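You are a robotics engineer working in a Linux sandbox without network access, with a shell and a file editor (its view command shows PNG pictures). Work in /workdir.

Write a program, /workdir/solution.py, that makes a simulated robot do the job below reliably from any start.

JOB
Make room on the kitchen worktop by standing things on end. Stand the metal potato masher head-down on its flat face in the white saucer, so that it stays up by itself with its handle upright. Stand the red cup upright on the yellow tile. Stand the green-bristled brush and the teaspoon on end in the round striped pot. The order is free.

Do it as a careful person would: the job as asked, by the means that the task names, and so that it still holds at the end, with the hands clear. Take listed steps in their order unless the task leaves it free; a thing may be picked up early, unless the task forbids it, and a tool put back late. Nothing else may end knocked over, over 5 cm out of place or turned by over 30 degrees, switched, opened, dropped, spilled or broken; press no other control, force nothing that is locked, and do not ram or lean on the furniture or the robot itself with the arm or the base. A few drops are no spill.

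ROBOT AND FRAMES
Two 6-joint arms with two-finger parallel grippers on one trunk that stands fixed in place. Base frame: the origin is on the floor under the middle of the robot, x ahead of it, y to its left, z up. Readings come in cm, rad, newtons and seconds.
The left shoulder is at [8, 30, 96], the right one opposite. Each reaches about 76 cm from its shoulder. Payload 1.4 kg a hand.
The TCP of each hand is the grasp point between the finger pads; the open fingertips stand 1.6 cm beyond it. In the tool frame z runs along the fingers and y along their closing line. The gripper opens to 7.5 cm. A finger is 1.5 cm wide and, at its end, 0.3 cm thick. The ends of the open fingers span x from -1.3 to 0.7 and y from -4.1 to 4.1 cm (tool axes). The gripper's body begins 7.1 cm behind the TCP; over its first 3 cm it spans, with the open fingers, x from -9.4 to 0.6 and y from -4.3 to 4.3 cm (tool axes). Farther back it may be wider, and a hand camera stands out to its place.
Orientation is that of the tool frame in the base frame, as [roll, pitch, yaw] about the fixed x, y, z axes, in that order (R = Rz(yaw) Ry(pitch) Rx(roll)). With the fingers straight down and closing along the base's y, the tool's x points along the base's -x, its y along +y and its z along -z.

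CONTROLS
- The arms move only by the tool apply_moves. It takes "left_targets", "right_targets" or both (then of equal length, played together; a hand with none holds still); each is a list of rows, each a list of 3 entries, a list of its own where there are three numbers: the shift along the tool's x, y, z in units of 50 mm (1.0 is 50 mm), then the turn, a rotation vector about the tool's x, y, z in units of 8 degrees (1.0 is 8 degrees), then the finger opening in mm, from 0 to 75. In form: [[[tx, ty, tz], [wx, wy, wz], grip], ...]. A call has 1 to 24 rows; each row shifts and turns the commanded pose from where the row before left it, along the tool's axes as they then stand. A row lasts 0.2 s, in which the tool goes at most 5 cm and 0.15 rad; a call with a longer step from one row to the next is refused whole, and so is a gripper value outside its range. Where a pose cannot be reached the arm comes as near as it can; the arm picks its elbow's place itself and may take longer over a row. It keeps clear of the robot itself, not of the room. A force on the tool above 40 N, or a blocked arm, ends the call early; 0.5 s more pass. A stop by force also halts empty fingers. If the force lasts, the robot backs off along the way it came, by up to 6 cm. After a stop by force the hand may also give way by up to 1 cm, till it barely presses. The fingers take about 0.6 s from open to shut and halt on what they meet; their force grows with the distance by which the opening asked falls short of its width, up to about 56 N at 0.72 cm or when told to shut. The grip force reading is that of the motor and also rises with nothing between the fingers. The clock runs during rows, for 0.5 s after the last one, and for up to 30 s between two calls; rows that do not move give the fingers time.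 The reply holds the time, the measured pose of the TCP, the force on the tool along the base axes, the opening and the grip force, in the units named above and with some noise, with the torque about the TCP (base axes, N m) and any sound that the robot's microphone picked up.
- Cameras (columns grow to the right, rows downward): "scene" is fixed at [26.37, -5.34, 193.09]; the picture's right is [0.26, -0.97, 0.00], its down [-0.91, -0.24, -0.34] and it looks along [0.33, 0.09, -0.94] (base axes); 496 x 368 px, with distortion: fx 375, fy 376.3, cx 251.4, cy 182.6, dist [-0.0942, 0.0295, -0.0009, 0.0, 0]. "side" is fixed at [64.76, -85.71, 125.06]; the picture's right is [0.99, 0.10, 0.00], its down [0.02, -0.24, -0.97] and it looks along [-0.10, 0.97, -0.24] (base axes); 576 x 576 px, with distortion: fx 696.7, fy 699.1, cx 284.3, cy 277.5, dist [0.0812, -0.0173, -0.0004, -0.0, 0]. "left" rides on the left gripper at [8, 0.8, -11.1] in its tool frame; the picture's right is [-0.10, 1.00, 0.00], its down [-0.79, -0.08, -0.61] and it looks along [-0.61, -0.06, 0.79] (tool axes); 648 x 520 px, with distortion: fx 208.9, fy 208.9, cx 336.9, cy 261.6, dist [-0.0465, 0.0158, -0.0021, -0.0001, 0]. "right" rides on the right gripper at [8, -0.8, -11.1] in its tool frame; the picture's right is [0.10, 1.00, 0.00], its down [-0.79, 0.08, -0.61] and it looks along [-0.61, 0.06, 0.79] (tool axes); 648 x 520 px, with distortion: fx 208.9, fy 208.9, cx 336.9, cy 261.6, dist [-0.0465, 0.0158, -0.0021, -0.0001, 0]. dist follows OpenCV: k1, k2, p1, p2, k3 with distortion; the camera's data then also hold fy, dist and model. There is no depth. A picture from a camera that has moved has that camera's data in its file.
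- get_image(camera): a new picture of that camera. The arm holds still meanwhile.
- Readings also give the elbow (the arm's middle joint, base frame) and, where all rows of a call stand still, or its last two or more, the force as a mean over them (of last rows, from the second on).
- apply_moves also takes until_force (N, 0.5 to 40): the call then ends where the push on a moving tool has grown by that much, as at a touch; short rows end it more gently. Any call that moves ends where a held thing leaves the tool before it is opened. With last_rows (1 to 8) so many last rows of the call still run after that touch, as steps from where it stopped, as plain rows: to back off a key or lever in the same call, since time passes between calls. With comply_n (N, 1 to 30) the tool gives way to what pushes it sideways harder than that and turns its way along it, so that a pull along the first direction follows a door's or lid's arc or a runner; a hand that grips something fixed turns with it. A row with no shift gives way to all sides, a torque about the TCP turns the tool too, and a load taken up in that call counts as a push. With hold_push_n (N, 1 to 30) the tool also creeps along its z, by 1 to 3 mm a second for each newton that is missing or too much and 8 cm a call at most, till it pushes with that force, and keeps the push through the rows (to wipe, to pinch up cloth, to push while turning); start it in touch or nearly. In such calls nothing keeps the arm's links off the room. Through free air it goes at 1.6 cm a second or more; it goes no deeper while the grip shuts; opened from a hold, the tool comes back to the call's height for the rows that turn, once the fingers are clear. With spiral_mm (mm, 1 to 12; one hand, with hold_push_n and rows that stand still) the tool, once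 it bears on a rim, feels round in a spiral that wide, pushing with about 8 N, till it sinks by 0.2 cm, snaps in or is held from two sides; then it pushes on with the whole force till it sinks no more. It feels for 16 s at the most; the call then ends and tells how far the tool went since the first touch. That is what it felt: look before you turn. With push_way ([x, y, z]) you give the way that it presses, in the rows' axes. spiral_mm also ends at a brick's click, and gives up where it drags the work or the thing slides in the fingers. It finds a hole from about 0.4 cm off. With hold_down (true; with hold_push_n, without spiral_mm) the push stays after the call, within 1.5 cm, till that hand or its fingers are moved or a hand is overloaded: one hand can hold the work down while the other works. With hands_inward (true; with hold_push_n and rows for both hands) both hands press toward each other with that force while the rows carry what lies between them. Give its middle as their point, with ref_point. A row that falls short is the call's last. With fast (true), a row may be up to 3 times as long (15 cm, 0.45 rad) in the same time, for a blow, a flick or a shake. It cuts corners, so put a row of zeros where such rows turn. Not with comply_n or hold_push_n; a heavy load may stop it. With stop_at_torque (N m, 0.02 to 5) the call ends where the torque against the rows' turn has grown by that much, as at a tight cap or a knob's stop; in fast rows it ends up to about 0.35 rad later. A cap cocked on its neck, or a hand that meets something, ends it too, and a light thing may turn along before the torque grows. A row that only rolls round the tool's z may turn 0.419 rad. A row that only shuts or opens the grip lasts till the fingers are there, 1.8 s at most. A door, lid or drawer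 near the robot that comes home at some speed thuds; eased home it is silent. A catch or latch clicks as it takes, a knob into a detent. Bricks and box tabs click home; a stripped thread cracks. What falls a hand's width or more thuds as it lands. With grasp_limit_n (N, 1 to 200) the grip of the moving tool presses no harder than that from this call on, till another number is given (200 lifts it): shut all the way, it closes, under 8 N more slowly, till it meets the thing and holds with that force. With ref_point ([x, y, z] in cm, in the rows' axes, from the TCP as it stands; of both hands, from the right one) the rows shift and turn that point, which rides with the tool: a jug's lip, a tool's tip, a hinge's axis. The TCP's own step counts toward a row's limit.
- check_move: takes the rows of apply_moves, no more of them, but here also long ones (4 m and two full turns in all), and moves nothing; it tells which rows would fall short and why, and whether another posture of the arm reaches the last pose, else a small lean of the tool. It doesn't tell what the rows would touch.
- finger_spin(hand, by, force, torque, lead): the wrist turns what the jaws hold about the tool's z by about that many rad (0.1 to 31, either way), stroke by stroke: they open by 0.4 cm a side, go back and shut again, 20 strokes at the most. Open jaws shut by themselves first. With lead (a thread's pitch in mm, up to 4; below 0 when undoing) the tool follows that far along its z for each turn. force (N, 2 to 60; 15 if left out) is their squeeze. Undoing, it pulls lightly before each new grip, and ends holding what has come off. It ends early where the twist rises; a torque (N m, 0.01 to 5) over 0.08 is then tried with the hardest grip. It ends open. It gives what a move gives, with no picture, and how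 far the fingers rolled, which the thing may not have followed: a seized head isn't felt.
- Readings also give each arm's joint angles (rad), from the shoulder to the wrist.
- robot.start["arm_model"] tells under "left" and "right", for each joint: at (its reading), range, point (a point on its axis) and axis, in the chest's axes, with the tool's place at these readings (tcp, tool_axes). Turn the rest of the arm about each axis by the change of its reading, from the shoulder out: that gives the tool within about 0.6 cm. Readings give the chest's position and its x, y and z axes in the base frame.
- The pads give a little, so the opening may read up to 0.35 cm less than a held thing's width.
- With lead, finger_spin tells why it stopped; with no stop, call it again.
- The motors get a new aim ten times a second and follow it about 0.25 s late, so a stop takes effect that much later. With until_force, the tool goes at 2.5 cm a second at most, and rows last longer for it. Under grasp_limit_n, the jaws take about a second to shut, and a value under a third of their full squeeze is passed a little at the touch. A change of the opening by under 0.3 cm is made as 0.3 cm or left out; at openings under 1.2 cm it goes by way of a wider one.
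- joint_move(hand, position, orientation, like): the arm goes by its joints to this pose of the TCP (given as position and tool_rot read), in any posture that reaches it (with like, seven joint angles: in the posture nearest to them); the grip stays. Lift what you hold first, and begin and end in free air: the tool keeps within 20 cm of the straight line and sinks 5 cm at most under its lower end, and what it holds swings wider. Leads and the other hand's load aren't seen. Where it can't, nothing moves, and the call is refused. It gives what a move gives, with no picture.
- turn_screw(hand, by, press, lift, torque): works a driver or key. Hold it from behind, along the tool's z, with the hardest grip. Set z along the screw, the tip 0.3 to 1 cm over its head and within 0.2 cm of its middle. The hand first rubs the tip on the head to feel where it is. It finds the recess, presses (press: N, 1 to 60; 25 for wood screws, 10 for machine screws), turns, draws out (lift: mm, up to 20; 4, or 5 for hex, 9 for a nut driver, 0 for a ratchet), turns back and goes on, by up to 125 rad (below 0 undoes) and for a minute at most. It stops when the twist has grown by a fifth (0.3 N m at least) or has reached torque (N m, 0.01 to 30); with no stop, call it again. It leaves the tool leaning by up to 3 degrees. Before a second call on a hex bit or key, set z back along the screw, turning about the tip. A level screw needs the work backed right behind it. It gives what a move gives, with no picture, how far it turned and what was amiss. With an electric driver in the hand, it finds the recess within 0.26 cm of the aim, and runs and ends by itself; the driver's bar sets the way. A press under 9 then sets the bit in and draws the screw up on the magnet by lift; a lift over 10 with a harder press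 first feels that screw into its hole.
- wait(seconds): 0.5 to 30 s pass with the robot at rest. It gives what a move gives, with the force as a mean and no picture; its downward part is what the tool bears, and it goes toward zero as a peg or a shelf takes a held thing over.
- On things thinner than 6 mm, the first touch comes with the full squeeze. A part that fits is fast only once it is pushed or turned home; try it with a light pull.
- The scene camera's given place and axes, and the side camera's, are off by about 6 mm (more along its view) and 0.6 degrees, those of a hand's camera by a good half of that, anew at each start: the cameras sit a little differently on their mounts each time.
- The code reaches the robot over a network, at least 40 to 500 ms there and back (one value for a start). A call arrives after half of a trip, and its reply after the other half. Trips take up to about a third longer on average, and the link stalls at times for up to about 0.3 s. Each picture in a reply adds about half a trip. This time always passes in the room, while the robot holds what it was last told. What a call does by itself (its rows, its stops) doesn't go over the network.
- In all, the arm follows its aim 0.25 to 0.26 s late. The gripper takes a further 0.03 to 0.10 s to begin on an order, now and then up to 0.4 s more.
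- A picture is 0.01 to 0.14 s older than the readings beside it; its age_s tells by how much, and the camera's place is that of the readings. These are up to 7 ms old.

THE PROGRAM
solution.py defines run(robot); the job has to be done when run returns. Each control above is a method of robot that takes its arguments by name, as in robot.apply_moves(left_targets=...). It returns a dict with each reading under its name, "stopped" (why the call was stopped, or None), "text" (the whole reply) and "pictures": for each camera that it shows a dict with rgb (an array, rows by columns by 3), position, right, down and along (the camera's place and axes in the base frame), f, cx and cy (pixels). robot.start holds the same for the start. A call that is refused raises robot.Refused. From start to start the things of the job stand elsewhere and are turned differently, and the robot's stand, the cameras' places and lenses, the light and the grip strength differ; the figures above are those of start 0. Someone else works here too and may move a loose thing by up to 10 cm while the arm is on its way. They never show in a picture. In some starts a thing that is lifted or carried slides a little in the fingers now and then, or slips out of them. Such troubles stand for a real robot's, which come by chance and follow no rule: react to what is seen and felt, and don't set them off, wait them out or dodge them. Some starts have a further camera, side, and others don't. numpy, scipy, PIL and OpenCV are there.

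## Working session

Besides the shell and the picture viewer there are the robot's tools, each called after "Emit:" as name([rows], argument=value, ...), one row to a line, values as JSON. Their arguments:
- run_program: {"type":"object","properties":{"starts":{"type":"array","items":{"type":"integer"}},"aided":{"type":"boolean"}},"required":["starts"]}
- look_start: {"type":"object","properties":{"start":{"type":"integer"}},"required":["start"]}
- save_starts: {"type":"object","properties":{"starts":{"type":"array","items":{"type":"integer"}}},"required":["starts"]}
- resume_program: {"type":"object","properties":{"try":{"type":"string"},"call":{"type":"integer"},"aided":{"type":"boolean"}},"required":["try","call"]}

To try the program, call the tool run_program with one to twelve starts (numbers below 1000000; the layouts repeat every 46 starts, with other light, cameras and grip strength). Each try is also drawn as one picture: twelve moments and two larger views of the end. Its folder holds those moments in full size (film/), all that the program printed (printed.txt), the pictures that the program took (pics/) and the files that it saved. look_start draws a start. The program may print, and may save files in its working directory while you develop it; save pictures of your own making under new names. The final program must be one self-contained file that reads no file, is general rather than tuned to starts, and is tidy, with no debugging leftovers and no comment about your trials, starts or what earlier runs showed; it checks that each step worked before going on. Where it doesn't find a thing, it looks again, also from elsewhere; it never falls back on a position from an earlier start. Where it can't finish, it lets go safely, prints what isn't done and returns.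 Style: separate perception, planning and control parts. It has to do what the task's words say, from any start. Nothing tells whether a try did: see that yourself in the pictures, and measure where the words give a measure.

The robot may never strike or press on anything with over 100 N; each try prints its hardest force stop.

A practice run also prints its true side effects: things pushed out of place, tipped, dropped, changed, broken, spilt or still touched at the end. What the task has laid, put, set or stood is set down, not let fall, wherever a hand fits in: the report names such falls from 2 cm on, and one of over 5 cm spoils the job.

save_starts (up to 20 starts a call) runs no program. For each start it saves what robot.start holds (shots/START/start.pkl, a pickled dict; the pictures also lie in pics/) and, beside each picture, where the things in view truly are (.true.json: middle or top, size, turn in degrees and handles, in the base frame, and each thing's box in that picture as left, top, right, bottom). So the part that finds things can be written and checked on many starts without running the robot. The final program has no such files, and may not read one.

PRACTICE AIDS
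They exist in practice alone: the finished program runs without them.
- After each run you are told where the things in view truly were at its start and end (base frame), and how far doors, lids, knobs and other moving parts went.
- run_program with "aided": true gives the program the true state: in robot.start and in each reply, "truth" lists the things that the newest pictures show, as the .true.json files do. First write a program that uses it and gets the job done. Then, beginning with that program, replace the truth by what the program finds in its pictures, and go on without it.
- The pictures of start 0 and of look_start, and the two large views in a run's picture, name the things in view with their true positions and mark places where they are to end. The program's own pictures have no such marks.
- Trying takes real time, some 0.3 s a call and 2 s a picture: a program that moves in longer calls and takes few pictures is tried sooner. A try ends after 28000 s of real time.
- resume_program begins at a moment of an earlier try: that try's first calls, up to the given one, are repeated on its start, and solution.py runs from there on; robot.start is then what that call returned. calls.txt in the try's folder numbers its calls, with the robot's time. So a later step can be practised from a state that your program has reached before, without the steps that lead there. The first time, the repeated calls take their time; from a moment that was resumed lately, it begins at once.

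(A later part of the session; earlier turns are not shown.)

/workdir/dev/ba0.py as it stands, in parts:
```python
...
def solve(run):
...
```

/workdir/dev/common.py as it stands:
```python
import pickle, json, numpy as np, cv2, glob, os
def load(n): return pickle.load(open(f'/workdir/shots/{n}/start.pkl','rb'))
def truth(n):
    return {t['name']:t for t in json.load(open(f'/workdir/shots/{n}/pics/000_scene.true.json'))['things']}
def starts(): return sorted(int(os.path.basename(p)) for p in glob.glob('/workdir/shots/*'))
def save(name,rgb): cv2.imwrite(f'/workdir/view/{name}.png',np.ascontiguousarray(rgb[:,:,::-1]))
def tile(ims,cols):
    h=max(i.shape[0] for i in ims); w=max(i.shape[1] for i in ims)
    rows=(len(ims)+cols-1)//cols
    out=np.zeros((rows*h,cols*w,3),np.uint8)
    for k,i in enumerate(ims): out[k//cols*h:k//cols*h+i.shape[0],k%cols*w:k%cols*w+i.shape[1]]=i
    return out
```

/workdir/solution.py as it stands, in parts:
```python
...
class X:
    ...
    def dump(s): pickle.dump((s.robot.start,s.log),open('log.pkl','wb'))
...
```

```bash
mkdir -p /workdir/src; cd /workdir
cat > src/p0_header.py <<'E'
"""Stand a masher in a saucer, a cup on a tile, and a brush and a teaspoon in a pot.

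Lengths are in cm and angles in rad. A pose is a 4 x 4 matrix in the base frame;
most functions take whole arrays of poses at once.
"""
import itertools
from dataclasses import dataclass, field

import cv2
import numpy as np
from scipy import ndimage, sparse
from scipy.spatial.transform import Rotation

HANDS = ("left", "right")
WORKTOP = 91.0
UP = np.array([0.0, 0.0, 1.0])
DEG = np.pi / 180


class Setback(Exception):
    """A step did not work out; the job looks again and decides anew."""


E
cat > src/p1_geometry.py <<'E'
# ======================================================================
# Geometry and kinematics
# ======================================================================

def unit(v):
    return v / np.maximum(np.linalg.norm(v, axis=-1, keepdims=True), 1e-9)


def shift(x, y=None, z=None):
    """Translation by a vector, or by three numbers."""
    v = np.asarray(x, float) if y is None else np.stack(np.broadcast_arrays(x, y, z), -1)
    pose = np.tile(np.eye(4), v.shape[:-1] + (1, 1))
    pose[..., :3, 3] = v
    return pose


def turn(axis, angle):
    """Rotation about the axis 'x', 'y' or 'z'."""
    i, j = {"x": (1, 2), "y": (2, 0), "z": (0, 1)}[axis]
    pose = np.tile(np.eye(4), np.shape(angle) + (1, 1))
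    pose[..., i, i] = pose[..., j, j] = np.cos(angle)
    pose[..., j, i] = np.sin(angle)
    pose[..., i, j] = -np.sin(angle)
    return pose


def screw(twist):
    """Pose from six numbers: a translation and a rotation vector."""
    twist = np.asarray(twist, float)
    pose = shift(twist[..., :3])
    matrices = Rotation.from_rotvec(twist[..., 3:].reshape(-1, 3)).as_matrix()
    pose[..., :3, :3] = matrices.reshape(twist.shape[:-1] + (3, 3))
    return pose


def unscrew(pose):
    vectors = Rotation.from_matrix(pose[..., :3, :3].reshape(-1, 3, 3)).as_rotvec()
    return np.concatenate([pose[..., :3, 3], vectors.reshape(pose.shape[:-2] + (3,))], -1)


def inverse(pose):
    result = np.array(pose, float)
    result[..., :3, :3] = np.swapaxes(pose[..., :3, :3], -1, -2)
    result[..., :3, 3] = -np.einsum("...ji,...j->...i", pose[..., :3, :3], pose[..., :3, 3])
    return result


def apply(pose, points):
    """Points (n, 3) or one point (3,), given in the pose's frame."""
    points = np.asarray(points, pose.dtype)
    if points.ndim == 1:
        return pose[..., :3, :3] @ points + pose[..., :3, 3]
    return points @ np.swapaxes(pose[..., :3, :3], -1, -2) + pose[..., None, :3, 3]


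def origin(pose):
    return pose[..., :3, 3]


def apart(a, b):
    """Level distance between two poses."""
    return np.linalg.norm(a[..., :2, 3] - b[..., :2, 3], axis=-1)


def angle_between(a, b):
    return np.arccos(np.clip(np.sum(unit(a) * unit(b), -1), -1, 1))


def grid(*axes):
    """Every combination of the axes' values, as one flat array for each axis."""
    return [a.ravel() for a in np.meshgrid(*axes, indexing="ij")]


def tool_pose(position, heading, tilt, roll=0.0):
    """Tool whose fingers are tilted from straight down toward the heading."""
    return shift(position) @ turn("z", heading) @ turn("y", np.pi - tilt) @ turn("z", roll)


ARM_BASE = {"left": np.array([6.0, 30.0, 96.0]), "right": np.array([6.0, -30.0, 96.0])}
SHOULDER, UPPER_ARM, FOREARM, WRIST, TOOL = 2.0, 26.4, (-6.0, 0, 24.5), 7.4, (4.4, 0, 16.65)
JOINT_MIN = np.array([-2.5, -1.53, 0.3, -1.535, -1.535, -2.059])
JOINT_MAX = np.array([2.5, 2.05, 3.05, 1.535, 1.535, 2.059])


def link_poses(hand, q):
    """Poses of upper arm, forearm, wrist and tool. q: yaw, three pitches, side, roll."""
    q = np.moveaxis(np.asarray(q, float), -1, 0)
    upper = shift(ARM_BASE[hand]) @ turn("z", q[0]) @ shift(SHOULDER, 0, 0) @ turn("y", q[1])
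    fore = upper @ shift(0, 0, UPPER_ARM) @ turn("y", q[2])
    wrist = fore @ shift(FOREARM) @ turn("y", q[3])
    tool = wrist @ shift(0, 0, WRIST) @ turn("x", q[4]) @ turn("z", q[5]) @ shift(TOOL)
    return upper, fore, wrist, tool


def forward(hand, q):
    return link_poses(hand, q)[-1]


def backward(hand, tool):
    """Joint angles for tool poses, nan where the arm is too short."""
    x, y, z = np.moveaxis(apply(tool, -np.array(TOOL)) - ARM_BASE[hand], -1, 0)
    yaw = np.arctan2(y, x)
    m = turn("z", -yaw) @ tool
    pitch = (np.arctan2(m[..., 0, 2], m[..., 2, 2]) + 1) % (2 * np.pi) - 1
    side = -np.arcsin(np.clip(m[..., 1, 2], -1, 1))
    roll = np.arctan2(m[..., 1, 0], m[..., 1, 1])
    out, up = np.hypot(x, y) - SHOULDER - WRIST * np.sin(pitch), z - WRIST * np.cos(pitch)
    length = np.linalg.norm(FOREARM)
    cosine = (out ** 2 + up ** 2 - UPPER_ARM ** 2 - length ** 2) / (2 * UPPER_ARM * length)
    bend = np.arccos(np.where(np.abs(cosine) <= 1, cosine, np.nan))
    shoulder = np.arctan2(out, up) - np.arctan2(length * np.sin(bend),
                                                UPPER_ARM + length * np.cos(bend))
    elbow = bend + np.arctan2(-FOREARM[0], FOREARM[2])
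    return np.stack([yaw, shoulder, elbow, pitch - shoulder - elbow, side, roll], -1)


E
cat > src/p2_calib.py <<'E'
# ======================================================================
# Perception: cameras and their calibration
# ======================================================================

class View:
    """A picture with its lens, the camera's given pose and its calibrated pose."""

    def __init__(self, camera, picture):
        self.camera = camera
        self.rgb = np.ascontiguousarray(picture["rgb"][..., :3], np.uint8)
        self.focal = (picture["f"], picture.get("fy", picture["f"]))
        self.centre = (picture["cx"], picture["cy"])
        self.dist = [float(d) for d in picture.get("dist", np.zeros(5))]
        u, _, vt = np.linalg.svd(np.array([picture[k] for k in ("right", "down", "along")]).T)
        self.given = shift(picture["position"])
        self.given[:3, :3] = u @ vt
        self.pose = self.given
        self.joints = None
        self.slack = np.zeros(6)
        self.hidden = np.zeros(self.rgb.shape[:2], bool)
        self.features = []
        self.maps = {}

    def pixels(self, local):
        """Pixels of points in the camera's frame; those behind it fall off the picture."""
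        depth = np.maximum(local[..., 2], 1e-3)
        x, y = local[..., 0] / depth, local[..., 1] / depth
        r = np.minimum(x * x + y * y, 6)
        k1, k2, p1, p2 = self.dist[:4]
        gain = 1 + r * (k1 + k2 * r) + 2 * (p1 * y + p2 * x)
        uv = np.stack([(x * gain + p2 * r) * self.focal[0] + self.centre[0],
                       (y * gain + p1 * r) * self.focal[1] + self.centre[1]], -1)
        return np.clip(uv, -3000, 3000).astype(np.float32)

    def project(self, points):
        return self.pixels((points - origin(self.pose)) @ self.pose[:3, :3])


class Calibration:
    """Finds where the cameras and hands truly are, by bundle adjustment.

    The readings come from the motors and are degrees off. Texture on the worktop and
    the wall is matched between pictures, and the offsets and sag of the joints, the
    cameras' mounts and a little slack for each picture are fitted to the matches.
    """

    # Planes on which pictures are straightened for matching: corner, steps, size.
    PLANES = (((100, 65, WORKTOP), (0, -0.2, 0), (-0.2, 0, 0), (600, 350)),
              ((92, 75, 150), (0, -0.25, 0), (0, 0, -0.25), (560, 260)))
    # Expected sizes of an arm's errors: joint offsets, sag, camera mount.
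    ARM_SPREAD = np.r_[np.array([1.5, 1, 1, 3, 3, 3]) * DEG, np.full(3, 0.5 * DEG),
                       np.full(3, 0.3), np.full(3, 0.3 * DEG)]
    SCENE_SPREAD = np.r_[0.6, 0.6, 1.0, np.full(3, 0.6 * DEG)]
    SLACK_SPREAD = np.r_[np.full(3, 0.08), np.full(3, 0.2 * DEG)]
    MATCH_NOISE = 0.005
    PARTNERS, MATCHES_PER_PAIR = 8, 70

    def __init__(self, mounts):
        self.mounts = mounts
        self.errors = {"left": np.zeros(15), "right": np.zeros(15), "scene": np.zeros(6)}
        self.fingertips = {}
        self.views = []
        self.matches = np.zeros((0, 9))
        self.sift = cv2.SIFT_create(contrastThreshold=0.012)

    @staticmethod
    def _joint_error(q, errors):
        """Offsets, and sag of the pitch joints in step with the lever that gravity has."""
        pitch = np.cumsum(q[..., 1:4], -1)
        lever = np.cumsum(np.sin(pitch - [0, 0.24, 0])[..., ::-1], -1)[..., ::-1]
        result = errors[:6] + np.zeros_like(q)
        result[..., 1:4] += errors[6:9] * (lever - [1.5, 1.2, 0.5])
        return result

    def true_joints(self, hand, read):
        return read + self._joint_error(read, self.errors[hand])

    def read_joints(self, hand, true):
        guess = true - self._joint_error(true, self.errors[hand])
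        return true - self._joint_error(guess, self.errors[hand])

    def mount(self, hand):
        return self.mounts[hand] @ screw(self.errors[hand][9:])

    def _camera_pose(self, view, errors, slack):
        if view.joints is None:
            return view.given @ screw(errors)
        tool = forward(view.camera, view.joints + self._joint_error(view.joints, errors))
        return tool @ screw(slack) @ self.mounts[view.camera] @ screw(errors[9:])

    def place(self, view):
        """Give a new view its pose from what is known so far."""
        if view.camera in HANDS:
            view.joints = backward(view.camera, view.given @ inverse(self.mounts[view.camera]))
        view.pose = self._camera_pose(view, self.errors[view.camera], view.slack)

    def _features(self, view, plane):
        """Rays, descriptors and places of the features on a straightened picture."""
        corner, across, down = (np.array(v, float) for v in plane[:3])
        cols, rows = np.meshgrid(*map(np.arange, plane[3]))
        uv = view.project(corner + cols[..., None] * across + rows[..., None] * down)
        grey = cv2.cvtColor(view.rgb, cv2.COLOR_RGB2GRAY)
        flat = cv2.remap(grey, uv, None, cv2.INTER_CUBIC, borderMode=cv2.BORDER_REPLICATE)
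        free = cv2.remap((~view.hidden).astype(np.uint8), uv, None, cv2.INTER_NEAREST)
        found = self.sift.detect(flat, cv2.erode(free, np.ones((9, 9), np.uint8)))
        keys = list({key.pt: key for key in found}.values())
        if len(keys) < 5:
            return None
        for key in keys:
            key.angle = 0
        keys, words = self.sift.compute(flat, keys)
        spots = np.array([key.pt for key in keys]) - 0.25
        places = corner + spots[:, :1] * across + spots[:, 1:] * down
        rays = unit(apply(inverse(view.pose), places))
        return rays, np.sqrt(words / words.sum(1, keepdims=True)), places.astype(np.float32)

    def _match(self, i, j):
        """Rows of: both views' numbers, both rays, and a flag for lying on the worktop."""
        rows = [np.zeros((0, 9))]
        for a, b in zip(self.views[i].features, self.views[j].features):
            if a is None or b is None:
                continue
            cost = 2 - 2 * a[1] @ b[1].T
            gap = np.sum(a[2] ** 2, 1)[:, None] + np.sum(b[2] ** 2, 1) - 2 * a[2] @ b[2].T
            cost[gap > 14 ** 2] = 9
            best, lowest = cost.argmin(1), np.partition(cost, 1, 1)
            mutual = cost.argmin(0)[best] == np.arange(len(best))
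            good = np.flatnonzero(mutual & (lowest[:, 0] < np.minimum(0.2, 0.55 * lowest[:, 1])))
            good = good[np.linspace(0, len(good) - 1, min(len(good), self.MATCHES_PER_PAIR),
                                    dtype=int)]
            rows.append(np.c_[np.tile([i, j], (len(good), 1)), a[0][good], b[0][best[good]],
                              self._bare(self.views[i], a[2][good])])
        return np.concatenate(rows)

    @staticmethod
    def _bare(view, places):
        """Whether places on a matching plane are plain wood of the worktop."""
        near = (places[:, 2] == WORKTOP) & (places[:, 0] > 38) & (places[:, 0] < 78)
        return near & (sample(colour_map(view, "wood"), view.project(places)) > 0.8)

    def add(self, view):
        view.features = [self._features(view, plane) for plane in self.PLANES]
        new = len(self.views)
        self.views.append(view)
        pairs = sorted((self._match(new, old) for old in range(new)), key=len, reverse=True)
        others = [p for p in pairs[self.PARTNERS:] if len(p) and p[0, 1] == 0]
        self.matches = np.concatenate([self.matches] + pairs[:self.PARTNERS] + others)

    def _misfit(self, p1, a, p2, b):
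        """Angles by which matches miss: across their epipolar line, and along it
        if they lie on the worktop."""
        base = p2 - p1 + 1e-6
        n1, n2 = np.cross(base, a), np.cross(base, b)
        across = np.sum(n1 * b, 1) / np.sqrt(np.sum(n1 ** 2 + n2 ** 2, 1))
        level = unit(base[:, :2])
        spots, blur = [], 0
        for p, ray in ((p1, a), (p2, b)):
            fall = np.minimum(ray[:, 2], -0.05)
            length = (WORKTOP - p[:, 2]) / fall
            spots.append(p[:, :2] + ray[:, :2] * length[:, None])
            blur = blur + length ** 2 * (1 + (np.sum(ray[:, :2] * level, 1) / fall) ** 2)
        return np.stack([across, np.sum((spots[0] - spots[1]) * level, 1) / np.sqrt(blur)])

    def _match_equations(self, tolerance):
        """Weighted misfits and their derivatives by a small twist of each camera."""
        poses = np.array([view.pose for view in self.views])
        ends = self.matches[:, :2].astype(int).T
        rays = (self.matches[:, 2:5], self.matches[:, 5:8])

        def place(camera_poses, end):
            pose = camera_poses[ends[end]]
            return origin(pose), np.einsum("nij,nj->ni", pose[:, :3, :3], rays[end])

        first, second = place(poses, 0), place(poses, 1)
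        misfit = self._misfit(*first, *second)
        nudged = [poses @ screw(step) for step in np.eye(6) * 1e-6]
        slopes = np.stack([self._misfit(*place(p, 0), *second) for p in nudged]
                          + [self._misfit(*first, *place(p, 1)) for p in nudged], -1)
        weight = 1 / (1 + np.cumsum(misfit ** 2, 0) / tolerance ** 2) / self.MATCH_NOISE
        weight[1] *= self.matches[:, 8]
        slopes = (slopes - misfit[..., None]) * weight[..., None] / 1e-6
        columns = np.tile((ends.T[:, :, None] * 6 + np.arange(6)).ravel(), 2)
        matrix = sparse.csr_matrix((slopes.ravel(), columns, np.arange(0, slopes.size + 1, 12)),
                                   shape=(misfit.size, 6 * len(poses)))
        return (matrix.T @ matrix).toarray(), matrix.T @ (misfit * weight).ravel()

    def adjust(self, tolerances):
        """One Gauss-Newton step for each tolerance, beyond which a match counts as wrong."""
        span = {"left": slice(0, 15), "right": slice(15, 30), "scene": slice(30, 36)}
        spread = np.r_[self.ARM_SPREAD, self.ARM_SPREAD, self.SCENE_SPREAD,
                       np.tile(self.SLACK_SPREAD, len(self.views))]
        for tolerance in tolerances:
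            x = np.concatenate([self.errors[c] for c in span] + [v.slack for v in self.views])
            chain = np.zeros((6 * len(self.views), len(x)))
            for n, view in enumerate(self.views):
                errors, rows = self.errors[view.camera], slice(6 * n, 6 * n + 6)
                nudged = [self._camera_pose(view, errors + step, view.slack)
                          for step in np.eye(len(errors)) * 1e-6]
                nudged.extend(self._camera_pose(view, errors, view.slack + step)
                              for step in np.eye(6) * 1e-6)
                slopes = unscrew(inverse(view.pose) @ np.array(nudged)).T / 1e-6
                chain[rows, span[view.camera]] = slopes[:, :-6]
                chain[rows, 36 + 6 * n:42 + 6 * n] = slopes[:, -6:]
            normal, gradient = self._match_equations(tolerance)
            normal = chain.T @ normal @ chain + np.diag(spread ** -2)
            gradient = chain.T @ gradient + x / spread ** 2
            for hand, (point, seen) in self.fingertips.items():
                part = slice(span[hand].start + 9, span[hand].stop)
                nudged = self.mounts[hand] @ screw(x[part] + np.eye(6) * 1e-6)
                now = apply(inverse(self.mount(hand)), point)
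                slopes = (apply(inverse(nudged), point) - now).T / 1e-6 / 0.03
                normal[part, part] += slopes.T @ slopes
                gradient[part] += slopes.T @ (now - seen) / 0.03
            x -= np.linalg.solve(normal, gradient)
            self.errors = {camera: x[part] for camera, part in span.items()}
            for view, slack in zip(self.views, x[36:].reshape(-1, 6)):
                view.slack = slack
                view.pose = self._camera_pose(view, self.errors[view.camera], slack)


E
cat > dev/build.sh <<'E'
#!/bin/bash
cd /workdir; cat src/p*.py > dev/sol.py
E
chmod +x dev/build.sh
cat > src/p3_tmp.py <<'E'
def sample(image, uv):
    flat = uv.reshape(-1, 2)
    if not len(flat): return np.zeros(uv.shape[:-1]+image.shape[2:],np.float32)
    pad = -len(flat) % 1024
    flat = np.concatenate([flat, np.zeros((pad, 2), np.float32)]).reshape(-1, 1024, 2)
    out = cv2.remap(image, flat, None, cv2.INTER_LINEAR)
    out = out.reshape((-1,) + image.shape[2:])
    return out[:len(out) - pad].reshape(uv.shape[:-1] + image.shape[2:])
def colour_map(view, kind):
    if kind in view.maps: return view.maps[kind]
    L=np.log(cv2.GaussianBlur(view.rgb,(0,0),1).astype(np.float32)+12)
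    x,y=grid(np.arange(38,78,1.),np.arange(-28,28,1.))
    uv=view.project(np.c_[x,y,np.full(len(x),WORKTOP)])
    ok=sample((~view.hidden).astype(np.float32),uv)>.99
    ref=np.median(sample(L,uv)[ok],0) if ok.sum()>20 else np.log([170,140,120])
    D=L-ref; c=np.hypot(D[...,0]-D[...,1],(D[...,0]+D[...,1])/2-D[...,2])
    m=((c<.12)&(abs(D.mean(2))<.45)).astype(np.float32)
    view.maps[kind]=cv2.blur(m,(9,9)); return view.maps[kind]
E
dev/build.sh; cd dev; cat > cal1.py <<'E'
from common import *; from sol import *; import sys,time
np.set_printoptions(precision=2,suppress=True,linewidth=200)
def readpose(r,h):
    T=shift(r[h+'_position']); T[:3,:3]=Rotation.from_euler('xyz',r[h+'_tool_rot']).as_matrix(); return T
def gripmask():
    m=np.zeros((520,648),np.uint8)
    cv2.fillPoly(m,[np.array([(270,225),(295,225),(295,330),(385,330),(385,222),(410,222),(535,340),(490,420),(450,520),(240,520),(200,400),(160,345)])],1)
    return m>0
def calib(run,sel=None):
    st,log=pickle.load(open(run+'/log.pkl','rb'))
    C=Calibration({h:inverse(readpose(st,h))@View(h,st['pictures'][h]).given for h in HANDS})
    for k,r in enumerate(log):
        (c,p),=r['pictures'].items()
        if c=='side' or (sel is not None and k not in sel): continue
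        v=View(c,p); v.truth=r.get('truth'); v.k=k
        if c in HANDS: v.hidden=gripmask()
        C.place(v); C.add(v)
    C.adjust([.05,.03,.02,.01,.006,.004,.003,.003,.003]); return C
if __name__=='__main__':
    for n in (0,1,2,3):
        s=load(n); print([unscrew(inverse(readpose(s,h))@View(h,s['pictures'][h]).given).round(3).tolist() for h in HANDS])
    for run in sys.argv[1:]:
        t=time.time(); C=calib(run); print(run,len(C.matches),C.matches[:,8].sum(),time.time()-t)
        for h in HANDS:
            e=C.errors[h]; sl=np.array([v.slack for v in C.views if v.camera==h])
            print(' ',h,e[:6]/DEG,'sag',e[6:9]/DEG,'mount',e[9:12],e[12:]/DEG,'slack',sl[:,:3].std(0),sl[:,3:].std(0)/DEG)
        print('  scene',C.errors['scene'][:3],C.errors['scene'][3:]/DEG)
        del C.sift; pickle.dump(C,open(run+'/cal.pkl','wb'))
E
python3 cal1.py ../runs/005_start{3,7,13}
```

```text
[[8.134, 0.796, -11.092, -0.498, -0.546, 1.601], [8.057, -0.741, -11.132, -0.536, -0.483, 1.415]]
[[8.014, 0.857, -11.089, -0.496, -0.548, 1.603], [8.005, -0.748, -11.109, -0.533, -0.483, 1.416]]
[[7.962, 0.762, -11.041, -0.498, -0.549, 1.6], [8.042, -0.799, -11.115, -0.534, -0.486, 1.415]]
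[[8.069, 0.815, -11.088, -0.496, -0.549, 1.602], [8.055, -0.783, -11.115, -0.534, -0.485, 1.414]]
../runs/005_start3 10878 2057.0 18.607653617858887
  left [1.12 0.18 0.48 1.63 0.67 1.42] sag [ 0.13 -0.2   0.07] mount [-0.24  0.21  0.43] [0.23 0.13 0.18] slack [0.03 0.07 0.03] [0.12 0.07 0.13]
  right [ 1.17 -0.51  0.48 -1.54 -0.07  0.47] sag [0.12 0.04 0.17] mount [ 0.06 -0.02 -0.23] [-0.15  0.07  0.05] slack [0.02 0.06 0.02] [0.11 0.04 0.12]
  scene [0. 0. 0.] [-0.11 -0.25 -1.09]
../runs/005_start7 11235 2670.0 16.9836266040802
  left [ 1.25 -0.28  0.28 -1.81  3.01  2.32] sag [ 0.28 -0.11  0.05] mount [-0.24 -0.16 -0.12] [-0.03 -0.04  0.07] slack [0.02 0.06 0.02] [0.13 0.05 0.13]
  right [ 0.52 -0.57  0.16 -3.11  0.28 -3.74] sag [ 0.34 -0.11 -0.08] mount [0.11 0.31 0.66] [ 0.06 -0.1  -0.16] slack [0.03 0.05 0.03] [0.11 0.06 0.1 ]
  scene [0. 0. 0.] [ 0.19  0.22 -0.65]
../runs/005_start13 9957 2368.0 13.652640104293823
  left [ 1.55  0.52  0.05  1.26 -0.33  2.33] sag [ 0.06 -0.15  0.3 ] mount [-0.27 -0.33  0.21] [ 0.07 -0.09  0.03] slack [0.03 0.06 0.03] [0.11 0.07 0.14]
  right [ 1.79 -0.52  0.54 -4.03 -0.95  2.98] sag [0.2  0.   0.29] mount [0.   0.28 0.06] [-0.34 -0.01  0.03] slack [0.04 0.06 0.03] [0.1  0.07 0.11]
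  scene [0. 0. 0.] [-0.54 -1.06 -2.14]
```

```bash
cd /workdir; python3 - <<'E'
s=open('src/p2_calib.py').read()
s=s.replace("""        pairs = sorted((self._match(new, old) for old in range(new)), key=len, reverse=True)
""","""        pairs = [self._match(new, old) for old in range(new)
                 if np.linalg.norm(origin(view.pose) - origin(self.views[old].pose)) > 2.5]
        pairs.sort(key=len, reverse=True)
""")
open('src/p2_calib.py','w').write(s)
E
dev/build.sh; cd dev; python3 cal1.py ../runs/005_start{3,7,13} | tail -n +5; python3 -c "
from cal1 import *
for h in HANDS:
    a=np.array([unscrew(inverse(readpose(load(n),h))@View(h,load(n)['pictures'][h]).given) for n in range(60)]); print(a.mean(0).round(4).tolist(),a.std(0).round(4).tolist())
    a=np.array([backward(h,View(h,load(n)['pictures'][h]).given@inverse(screw(a.mean(0))))-np.array(load(n)[h+'_joint angles'])[[0,1,3,4,5,6]]*([-1,1,1,1,-1,-1] if h=='left' else 1)-[0,0,0,0,np.pi/2*(1 if h=='left' else -1),0] for n in range(60)]); print(a.mean(0).round(4).tolist(),a.std(0).round(4).tolist())
"
```

```text
../runs/005_start3 10353 2021.0 22.424549341201782
  left [1.24 0.04 0.44 1.72 0.59 1.46] sag [ 0.21 -0.23  0.03] mount [-0.23  0.17  0.46] [0.24 0.1  0.16] slack [0.03 0.07 0.03] [0.13 0.07 0.14]
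  right [ 1.1  -0.75  0.49 -1.39 -0.03  0.46] sag [0.22 0.01 0.07] mount [ 0.04 -0.05 -0.23] [-0.15  0.08  0.06] slack [0.02 0.06 0.02] [0.11 0.03 0.12]
  scene [-0.01 -0.06 -0.67] [-0.09 -0.27 -1.07]
../runs/005_start7 10665 2626.0 16.972999334335327
  left [ 1.18 -0.24  0.26 -1.83  3.01  2.31] sag [ 0.27 -0.09  0.07] mount [-0.24 -0.15 -0.12] [-0.03 -0.03  0.07] slack [0.02 0.06 0.02] [0.13 0.05 0.13]
  right [ 0.52 -0.53  0.22 -3.19  0.27 -3.72] sag [ 0.31 -0.12 -0.03] mount [0.12 0.31 0.66] [ 0.06 -0.11 -0.17] slack [0.03 0.05 0.02] [0.11 0.04 0.1 ]
  scene [0.36 0.   0.19] [ 0.18  0.04 -0.61]
../runs/005_start13 9382 2337.0 13.031631469726562
  left [ 1.71  0.43  0.04  1.35 -0.36  2.34] sag [ 0.12 -0.18  0.25] mount [-0.26 -0.36  0.22] [ 0.06 -0.1   0.03] slack [0.03 0.06 0.03] [0.11 0.07 0.13]
  right [ 1.82 -0.58  0.52 -4.02 -0.91  2.95] sag [ 0.22 -0.01  0.28] mount [-0.    0.27  0.07] [-0.34  0.01  0.04] slack [0.03 0.06 0.03] [0.11 0.07 0.11]
  scene [-0.29  0.28 -0.41] [-0.42 -0.95 -2.2 ]
[8.0402, 0.7886, -11.0734, -0.4965, -0.5473, 1.6014] [0.0621, 0.0614, 0.0206, 0.0011, 0.0011, 0.0012]
[0.0001, -0.0003, -0.0006, 0.0009, 0.0001, 0.0003] [0.0023, 0.0024, 0.0027, 0.001, 0.0011, 0.0021]
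[8.0428, -0.7817, -11.1168, -0.5336, -0.4838, 1.4153] [0.0466, 0.0346, 0.0307, 0.0011, 0.0011, 0.0011]
[-0.0001, -0.0003, -0.0007, 0.0009, -0.0003, -0.0004] [0.0014, 0.0017, 0.0021, 0.0013, 0.0009, 0.0014]
```

```bash
cd /workdir/dev; cat >> common.py <<'E'
def ortho(v,z=91.,x0=85,y0=45,w=850,h=520,s=.1):
    c,r=np.meshgrid(np.arange(w),np.arange(h)); X=np.stack([x0-r*s,y0-c*s,np.full(c.shape,z)],-1)
    return cv2.remap(v.rgb,v.project(X),None,cv2.INTER_CUBIC)
E
python3 -c "
from cal1 import *
ims=[]
for n in (13,3):
    C=pickle.load(open(f'../runs/005_start{n}/cal.pkl','rb')); t=truth(n)
    for v in (C.views[0],C.views[5]):
        im=ortho(v,92.2)
        P=lambda p:(int(round((45-p[1])*10)),int(round((85-p[0])*10)))
        a=t['tile trivet']; T=shift(a['centre'])@turn('z',a['yaw']*DEG)
        cv2.polylines(im,[np.array([P(p) for p in apply(T,[[5.25,5.25,0],[-5.25,5.25,0],[-5.25,-5.25,0],[5.25,-5.25,0]])])],True,(0,0,255))
        cv2.circle(im,P(t['dishwasher tablet saucer']['centre']),65,(0,0,255))
        for k in('pastry brush','teaspoon'):
            a=t[k]; T=shift(a['centre'])@turn('z',a['yaw']*DEG)
            cv2.polylines(im,[np.array([P(p) for p in apply(T,np.array([[1,1,0],[-1,1,0],[-1,-1,0],[1,-1,0]])*a['size']/2)])],True,(0,0,255))
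        ims.append(im)
save('z',tile(ims,2))
"
```

```text
(no output)
```

View /workdir/view/z.png

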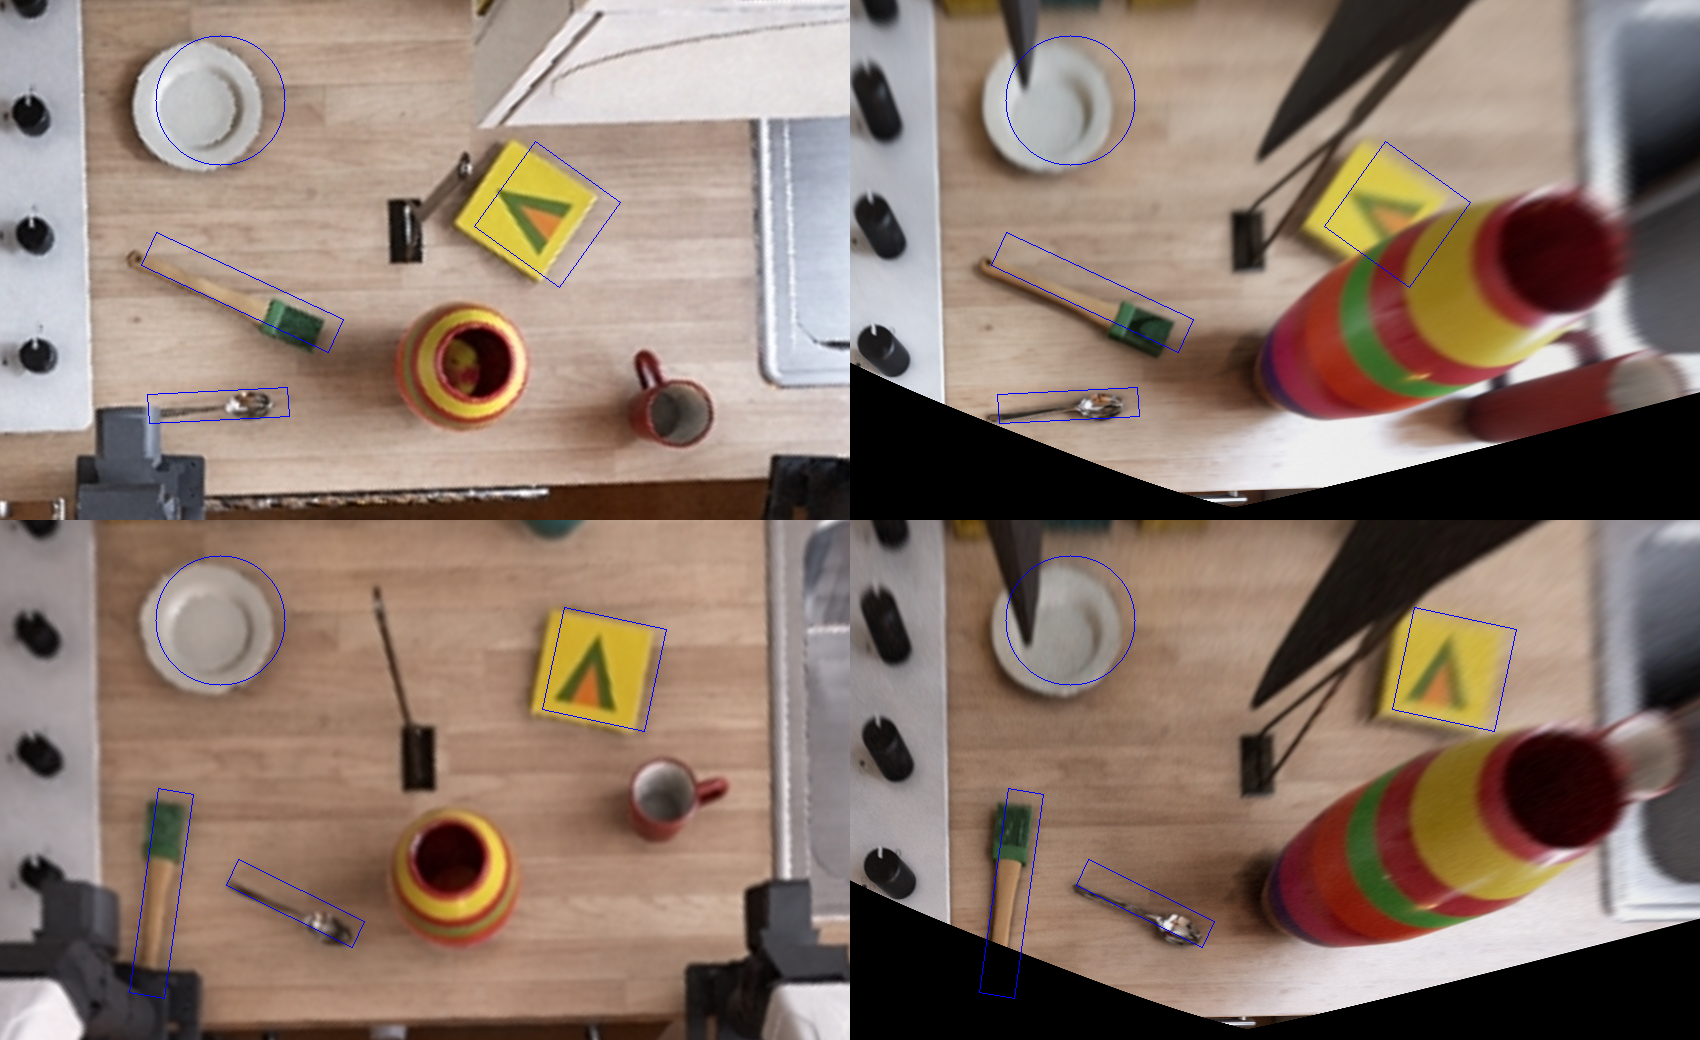

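```bash
cd /workdir/dev; cat > explore2.py <<'E'
import pickle
def readpose(r,h):
    T=shift(r[h+'_position']); T[:3,:3]=Rotation.from_euler('xyz',r[h+'_tool_rot']).as_matrix(); return T
PTS=np.array([[0,4,1.6],[0,-4,1.6],[9.5,0,-11],[-9,5,-7],[-9,-5,-7],[0,7,-6],[0,-7,-6],[-4,0,-17]])
def okq(h,q):
    if not ((q>JOINT_MIN+.06)&(q<JOINT_MAX-.06)).all(): return False
    P=apply(forward(h,q),PTS); s=1 if h=='left' else -1
    return P[:,2].min()>101 and (P[:,1]*s).min()>10 and (P[:,1]*s).max()<58 and P[:,0].min()>22 and P[:,0].max()<76 and P[:,2].max()<132 and not ((P[:,0]>52)&(abs(P[:,1]-2)<9)).any()
def plan(h,seed,n):
    rng=np.random.default_rng(seed); s=1 if h=='left' else -1
    q=backward(h,tool_pose([33,30*s,110],0,25*DEG)); out=[q]
    while len(out)<n:
        T=tool_pose([rng.uniform(30,74),s*rng.uniform(12,50),rng.uniform(102,118)],s*rng.uniform(-90,30)*DEG,rng.uniform(10,75)*DEG,rng.uniform(-100,100)*DEG)
        q2=backward(h,T)
        if np.isnan(q2).any() or not all(okq(h,q+(q2-q)*a) for a in np.linspace(0.05,1,15)): continue
        if (T@MOUNT)[2,2]>-.05 or (T@MOUNT)[1,2]*s>.4: continue
        out.append(q2); q=q2
    return out
MOUNT=screw([8.04,0.79,-11.07,-0.4965,-0.5473,1.6014])
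def run(robot):
    cmd={h:readpose(robot.start,h) for h in HANDS}; log=[]; moves=[]
    def go(T):
        q0={h:backward(h,cmd[h]) for h in T}; n=1
        while True:
            P={h:forward(h,np.linspace(q0[h],T[h],n+1)) for h in T}
            S={h:unscrew(inverse(P[h][:-1])@P[h][1:]) for h in T}
            if all(np.linalg.norm(s[:,:3],axis=1).max()<3 and np.linalg.norm(s[:,3:],axis=1).max()<.13 for s in S.values()): break
            n+=1
        rows={h:[[list(s[:3]/5),list(s[3:]/8/DEG),75] for s in S[h]]+[[[0,0,0],[0,0,0],75]] for h in T}
        for i in range(0,n+1,24): r=robot.apply_moves(**{h+'_targets':rows[h][i:i+24] for h in T})
        for h in T: cmd[h]=P[h][-1]
        if r['stopped'] or 'reach' in r['text']: print(r['text'])
        moves.append((q0,T,r))
    log.append(robot.get_image(camera='scene'))
    go({h:backward(h,tool_pose([29,30*s,101],0,0)) for h,s in(('left',1),('right',-1))})
    for a,b in zip(plan('left',1,32),plan('right',2,32)):
        go({'left':a,'right':b})
        for h in HANDS: log.append(robot.get_image(camera=h))
    pickle.dump((robot.start,log),open('log.pkl','wb')); pickle.dump(moves,open('moves.pkl','wb'))
E
cat ../src/p0* ../src/p1* explore2.py > ../solution.py; cd ..; time python3 -c "
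from solution import *
for h,s in(('left',1),('right',2)):
    a=np.array(plan(h,s,32)); print(a.min(0).round(2),a.max(0).round(2))"
```

```text
[-0.36 -0.49  0.56  0.25 -0.55 -1.1 ] [0.57 1.01 2.12 1.43 0.93 1.99]
[-0.53 -0.44  0.37  0.22 -0.83 -1.83] [0.46 1.03 1.95 1.45 0.64 1.4 ]
real	0m25.314s
user	0m25.475s
sys	0m0.040s
```

Emit:
run_program(starts=[9,10], aided=true)

```text
start 9: the program ran to its end; ended at 165 s after 99 calls; force stops 0; side effects: none; picture: runs/006_start9/film.png
truly, at the start (base frame, cm): potato masher middle [62.0, 2.2, 104.5], turned 0.0 degrees; dishwasher tablet saucer middle [75.0, 23.0, 91.8], turned -90.0 degrees; coffee cup middle [50.3, -20.1, 94.0], turned -87.0 degrees; tile trivet middle [65.2, -9.6, 91.6], turned 161.0 degrees; pastry brush middle [61.0, 21.1, 91.6], turned 110.0 degrees; striped pot middle [47.8, -1.6, 96.9], turned -90.0 degrees; teaspoon middle [40.3, 17.4, 91.7], turned 80.0 degrees; dishwasher start button middle [38.0, -20.1, 77.1], slid to -0.0 (shut 0.0, open 0.2); oven temperature dial middle [34.5, 47.1, 80.6], turned to 0.0 degrees (shut 0.0, open 260.0); dishwasher power button middle [38.0, 13.9, 77.1], slid to -0.0 (shut 0.0, open 0.2); hob front left knob middle [50.3, 39.6, 93.0], turned to 0.0 degrees (shut 0.0, open 160.0); dishwasher program dial middle [37.1, 7.9, 77.7], turned to 0.0 degrees (shut 0.0, open 240.0); hob back left knob middle [62.3, 39.6, 93.0], turned to 0.0 degrees (shut 0.0, open 160.0); hob back right knob middle [74.3, 39.6, 93.0], turned to 0.0 degrees (shut 0.0, open 160.0)
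truly, at the end (base frame, cm): potato masher middle [62.0, 2.2, 104.5], turned 0.0 degrees; dishwasher tablet saucer middle [75.0, 23.0, 91.8], turned -90.0 degrees; coffee cup middle [50.3, -20.1, 94.0], turned -87.0 degrees; tile trivet middle [65.2, -9.6, 91.6], turned 161.0 degrees; pastry brush middle [61.0, 21.1, 91.6], turned 110.0 degrees; striped pot middle [47.8, -1.6, 96.9], turned -90.0 degrees; teaspoon middle [40.3, 17.4, 91.7], turned 80.0 degrees; hob front left knob middle [50.3, 39.6, 93.0], turned to 0.0 degrees (shut 0.0, open 160.0); boiler filling valve middle [83.0, -25.5, 123.5], turned to 90.0 degrees (shut 90.0, open 0.0); jug middle [87.5, -13.1, 100.5], turned -70.0 degrees; plug middle [90.2, -41.2, 92.6], turned -90.0 degrees; hob back left knob middle [62.3, 39.6, 93.0], turned to 0.0 degrees (shut 0.0, open 160.0); gas cock middle [83.0, -10.0, 121.0], turned to 0.0 degrees (shut 90.0, open 0.0); oven temperature dial middle [34.5, 47.1, 80.6], turned to 0.0 degrees (shut 0.0, open 260.0); tap spout middle [83.0, -60.2, 118.2], turned to 0.0 degrees (shut 0.0, open 60.0); boiler flap middle [61.4, -15.0, 140.3], turned to -0.0 degrees (shut 0.0, open 100.0)
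truly, parts that move: dishwasher start button slides from 0 (shut) to 2 (open) mm: -0 at the start, -0 to -0 on the way, -0 at the end; oven temperature dial turns from 0 (shut) to 260 (open) degrees: 0 at the start, 0 to 0 on the way, 0 at the end; dishwasher power button slides from 0 (shut) to 2 (open) mm: -0 at the start, -0 to -0 on the way, -0 at the end; hob front left knob turns from 0 (shut) to 160 (open) degrees: 0 at the start, 0 to 0 on the way, 0 at the end; dishwasher program dial turns from 0 (shut) to 240 (open) degrees: 0 at the start, 0 to 0 on the way, 0 at the end; hob back left knob turns from 0 (shut) to 160 (open) degrees: 0 at the start, 0 to 0 on the way, 0 at the end; hob back right knob turns from 0 (shut) to 160 (open) degrees: 0 at the start, 0 to 0 on the way, 0 at the end; boiler flap turns from 0 (shut) to 100 (open) degrees: -0 at the start, -0 to -0 on the way, -0 at the end

start 10: the program ran to its end; ended at 187 s after 99 calls; force stops 0; side effects: none; picture: runs/006_start10/film.png
truly, at the start (base frame, cm): potato masher middle [62.0, 2.2, 104.5], turned 0.0 degrees; dishwasher tablet saucer middle [75.0, 23.0, 91.8], turned -90.0 degrees; coffee cup middle [59.4, -28.2, 94.0], turned -81.0 degrees; tile trivet middle [68.1, -12.4, 91.6], turned 8.0 degrees; pastry brush middle [53.3, 18.7, 91.6], turned 113.0 degrees; striped pot middle [47.8, -1.6, 96.9], turned -90.0 degrees; teaspoon middle [42.8, 21.3, 91.7], turned 106.0 degrees; dishwasher start button middle [38.0, -20.1, 77.1], slid to -0.0 (shut 0.0, open 0.2); oven temperature dial middle [34.5, 47.1, 80.6], turned to 0.0 degrees (shut 0.0, open 260.0); dishwasher power button middle [38.0, 13.9, 77.1], slid to -0.0 (shut 0.0, open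 0.2); hob front left knob middle [50.3, 39.6, 93.0], turned to 0.0 degrees (shut 0.0, open 160.0); dishwasher program dial middle [37.1, 7.9, 77.7], turned to 0.0 degrees (shut 0.0, open 240.0); hob back left knob middle [62.3, 39.6, 93.0], turned to 0.0 degrees (shut 0.0, open 160.0); hob back right knob middle [74.3, 39.6, 93.0], turned to 0.0 degrees (shut 0.0, open 160.0)
truly, at the end (base frame, cm): potato masher middle [62.0, 2.2, 104.5], turned 0.0 degrees; dishwasher tablet saucer middle [75.0, 23.0, 91.8], turned -90.0 degrees; coffee cup middle [59.4, -28.2, 94.0], turned -81.0 degrees; tile trivet middle [68.1, -12.4, 91.6], turned 8.0 degrees; pastry brush middle [53.3, 18.7, 91.6], turned 113.0 degrees; striped pot middle [47.8, -1.6, 96.9], turned -90.0 degrees; teaspoon middle [42.8, 21.3, 91.7], turned 106.0 degrees; hob front left knob middle [50.3, 39.6, 93.0], turned to 0.0 degrees (shut 0.0, open 160.0); boiler filling valve middle [83.0, -25.5, 123.5], turned to 90.0 degrees (shut 90.0, open 0.0); jug middle [87.5, -13.1, 100.5], turned -70.0 degrees; hob back left knob middle [62.3, 39.6, 93.0], turned to 0.0 degrees (shut 0.0, open 160.0); plug middle [90.2, -41.2, 92.6], turned -90.0 degrees; gas cock middle [83.0, -10.0, 121.0], turned to 0.0 degrees (shut 90.0, open 0.0); oven temperature dial middle [34.5, 47.1, 80.6], turned to 0.0 degrees (shut 0.0, open 260.0); tap spout middle [83.0, -60.2, 118.2], turned to 0.0 degrees (shut 0.0, open 60.0); boiler flap middle [61.4, -15.0, 140.3], turned to -0.0 degrees (shut 0.0, open 100.0)
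truly, parts that move: dishwasher start button slides from 0 (shut) to 2 (open) mm: -0 at the start, -0 to -0 on the way, -0 at the end; oven temperature dial turns from 0 (shut) to 260 (open) degrees: 0 at the start, 0 to 0 on the way, 0 at the end; dishwasher power button slides from 0 (shut) to 2 (open) mm: -0 at the start, -0 to -0 on the way, -0 at the end; hob front left knob turns from 0 (shut) to 160 (open) degrees: 0 at the start, 0 to 0 on the way, 0 at the end; dishwasher program dial turns from 0 (shut) to 240 (open) degrees: 0 at the start, 0 to 0 on the way, 0 at the end; hob back left knob turns from 0 (shut) to 160 (open) degrees: 0 at the start, 0 to 0 on the way, 0 at the end; hob back right knob turns from 0 (shut) to 160 (open) degrees: 0 at the start, 0 to 0 on the way, 0 at the end; boiler flap turns from 0 (shut) to 100 (open) degrees: -0 at the start, -0 to -0 on the way, -0 at the end
```

```bash
cd /workdir/dev; ls -l --time-style=full-iso ../runs/006_start*/{log.pkl,solution.py,film.png} ../runs/005_start*/{log.pkl,film.png} | cut -c30-; export OMP_NUM_THREADS=1 OPENBLAS_NUM_THREADS=1; python3 cal1.py ../runs/006_start9 | tail -n +5 & python3 cal1.py ../runs/006_start10 | tail -n +5; wait; python3 -c "
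from cal1 import *
for n in (9,10):
  mv=pickle.load(open(f'../runs/006_start{n}/moves.pkl','rb')); st,log=pickle.load(open(f'../runs/006_start{n}/log.pkl','rb'))
  for k,h in enumerate(HANDS):
    q=np.array([backward(h,readpose(m[2],h)) for m in mv]); qc=np.array([m[1][h] for m in mv]); dq=qc-np.array([m[0][h] for m in mv])
    qr=np.array([m[2][h+'_joint angles'] for m in mv])[:,[0,1,3,4,5,6]]*([-1,1,1,1,-1,-1] if h=='left' else 1)-[0,0,0,0,np.pi/2*(-1 if h=='left' else 1),0]
    print(h,'ik-read',((q-qr).mean(0)*1e3),((q-qr).std(0)*1e3))
    e=(q-qc)[1:]; s=np.sign(dq)[1:]
    for j in range(6):
        A=np.c_[np.ones(len(e)),s[:,j]]; x=np.linalg.lstsq(A,e[:,j],rcond=None)[0]; print('   j',j,x*1e3,((e[:,j]-A@x).std()*1e3).round(1),end='')
    a=np.array([unscrew(inverse(readpose(m[2],h))@View(h,log[1+2*i+k]['pictures'][h]).given) for i,m in enumerate(mv[1:])]); print('\n   mount',a.mean(0).round(4).tolist(),a.std(0).round(4).tolist())
"
```

```text
9913 1970-01-01 00:00:00.000000000 +0000 ../runs/005_start13/film.png
4763 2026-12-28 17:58:13.823446717 +0000 ../runs/005_start13/log.pkl
3405 1970-01-01 00:00:00.000000000 +0000 ../runs/005_start3/film.png
5052 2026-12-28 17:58:58.919446717 +0000 ../runs/005_start3/log.pkl
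3610 1970-01-01 00:00:00.000000000 +0000 ../runs/005_start7/film.png
4295 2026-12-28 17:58:26.463446717 +0000 ../runs/005_start7/log.pkl
6875 1970-01-01 00:00:00.000000000 +0000 ../runs/006_start10/film.png
1647 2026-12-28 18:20:20.135446717 +0000 ../runs/006_start10/log.pkl
7388 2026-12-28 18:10:37.363987441 +0000 ../runs/006_start10/solution.py
4699 1970-01-01 00:00:00.000000000 +0000 ../runs/006_start9/film.png
2827 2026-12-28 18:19:42.363446717 +0000 ../runs/006_start9/log.pkl
7388 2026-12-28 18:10:37.717701823 +0000 ../runs/006_start9/solution.py
../runs/006_start9 37529 7898.0 43.527689695358276
  left [ 0.7  -0.07  0.2   2.7   2.18  4.05] sag [ 0.32 -0.05  0.11] mount [ 0.19  0.2  -0.01] [-0.06 -0.24 -0.18] slack [0.04 0.04 0.03] [0.11 0.12 0.08]
  right [-0.7   0.27  0.06  3.69 -1.64  3.45] sag [ 0.06 -0.04  0.24] mount [ 0.   -0.23  0.42] [ 0.07 -0.16 -0.09] slack [0.12 0.17 0.04] [0.34 0.24 0.13]
  scene [ 0.18  1.23 -0.36] [0.02 0.33 0.13]
../runs/006_start10 36164 7040.0 46.78157019615173
  left [ 1.98 -0.07  0.38  3.62  1.77 -3.4 ] sag [ 0.36 -0.08  0.28] mount [ 0.34 -0.2  -0.63] [-0.03  0.01 -0.13] slack [0.04 0.04 0.03] [0.1  0.11 0.08]
  right [ 1.03 -0.24  0.36  0.35 -0.43  0.75] sag [ 0.35 -0.24  0.11] mount [0.17 0.09 0.22] [-0.14  0.2   0.11] slack [0.06 0.04 0.02] [0.08 0.13 0.12]
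  scene [ 0.03  0.4  -0.09] [-0.19 -0.28 -1.48]
left ik-read [ 0.27 -0.18 -0.54  0.8   0.31  0.26] [0.63 0.9  1.59 1.35 1.02 0.95]
   j 0 [-1.08 -3.34] 4.0   j 1 [-1.32 -6.99] 5.0   j 2 [ 2.02 -6.94] 10.6   j 3 [-0.32 -6.64] 8.2   j 4 [ 0.07 -4.69] 4.8   j 5 [-0.56 -6.58] 3.2
   mount [8.0051, 0.7583, -11.0269, -0.496, -0.5466, 1.6024] [0.0507, 0.0408, 0.0313, 0.0017, 0.0011, 0.0008]
right ik-read [-0.21 -0.24  0.2   0.51 -0.06 -0.27] [0.77 1.19 2.52 1.78 1.21 0.97]
   j 0 [ 1.68 -3.53] 3.3   j 1 [ -1.85 -11.98] 8.9   j 2 [  8.53 -10.27] 15.0   j 3 [-6.53 -6.53] 11.6   j 4 [ 1.55 -6.12] 3.8   j 5 [ 1.03 -5.38] 3.4
   mount [8.0636, -0.7796, -11.1156, -0.5348, -0.4833, 1.4169] [0.0979, 0.1058, 0.1014, 0.0025, 0.0034, 0.0032]
left ik-read [ 0.31 -0.38 -0.45  0.78  0.05  0.37] [0.88 1.04 1.48 1.39 1.19 1.08]
   j 0 [-0.55 -2.61] 3.3   j 1 [-1.88 -7.72] 4.2   j 2 [ 3.01 -5.64] 7.9   j 3 [-0.48 -6.49] 6.1   j 4 [-1.48 -6.61] 4.0   j 5 [-1.3  -4.15] 3.6
   mount [8.072, 0.7834, -11.1153, -0.4972, -0.5478, 1.6015] [0.0275, 0.0428, 0.0204, 0.0011, 0.0009, 0.0008]
right ik-read [-0.17 -0.17 -0.35  0.58 -0.34 -0.16] [0.81 1.8  3.03 2.07 1.18 0.94]
   j 0 [ 0.06 -3.43] 2.6   j 1 [ 0.3  -9.92] 7.7   j 2 [ 5.23 -5.36] 16.8   j 3 [-4.85 -7.23] 9.7   j 4 [ 0.68 -4.61] 2.6   j 5 [ 0.05 -6.67] 2.9
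   mount [8.0318, -0.7718, -11.1043, -0.5337, -0.4841, 1.4148] [0.0366, 0.0273, 0.0195, 0.0012, 0.001, 0.0006]
```

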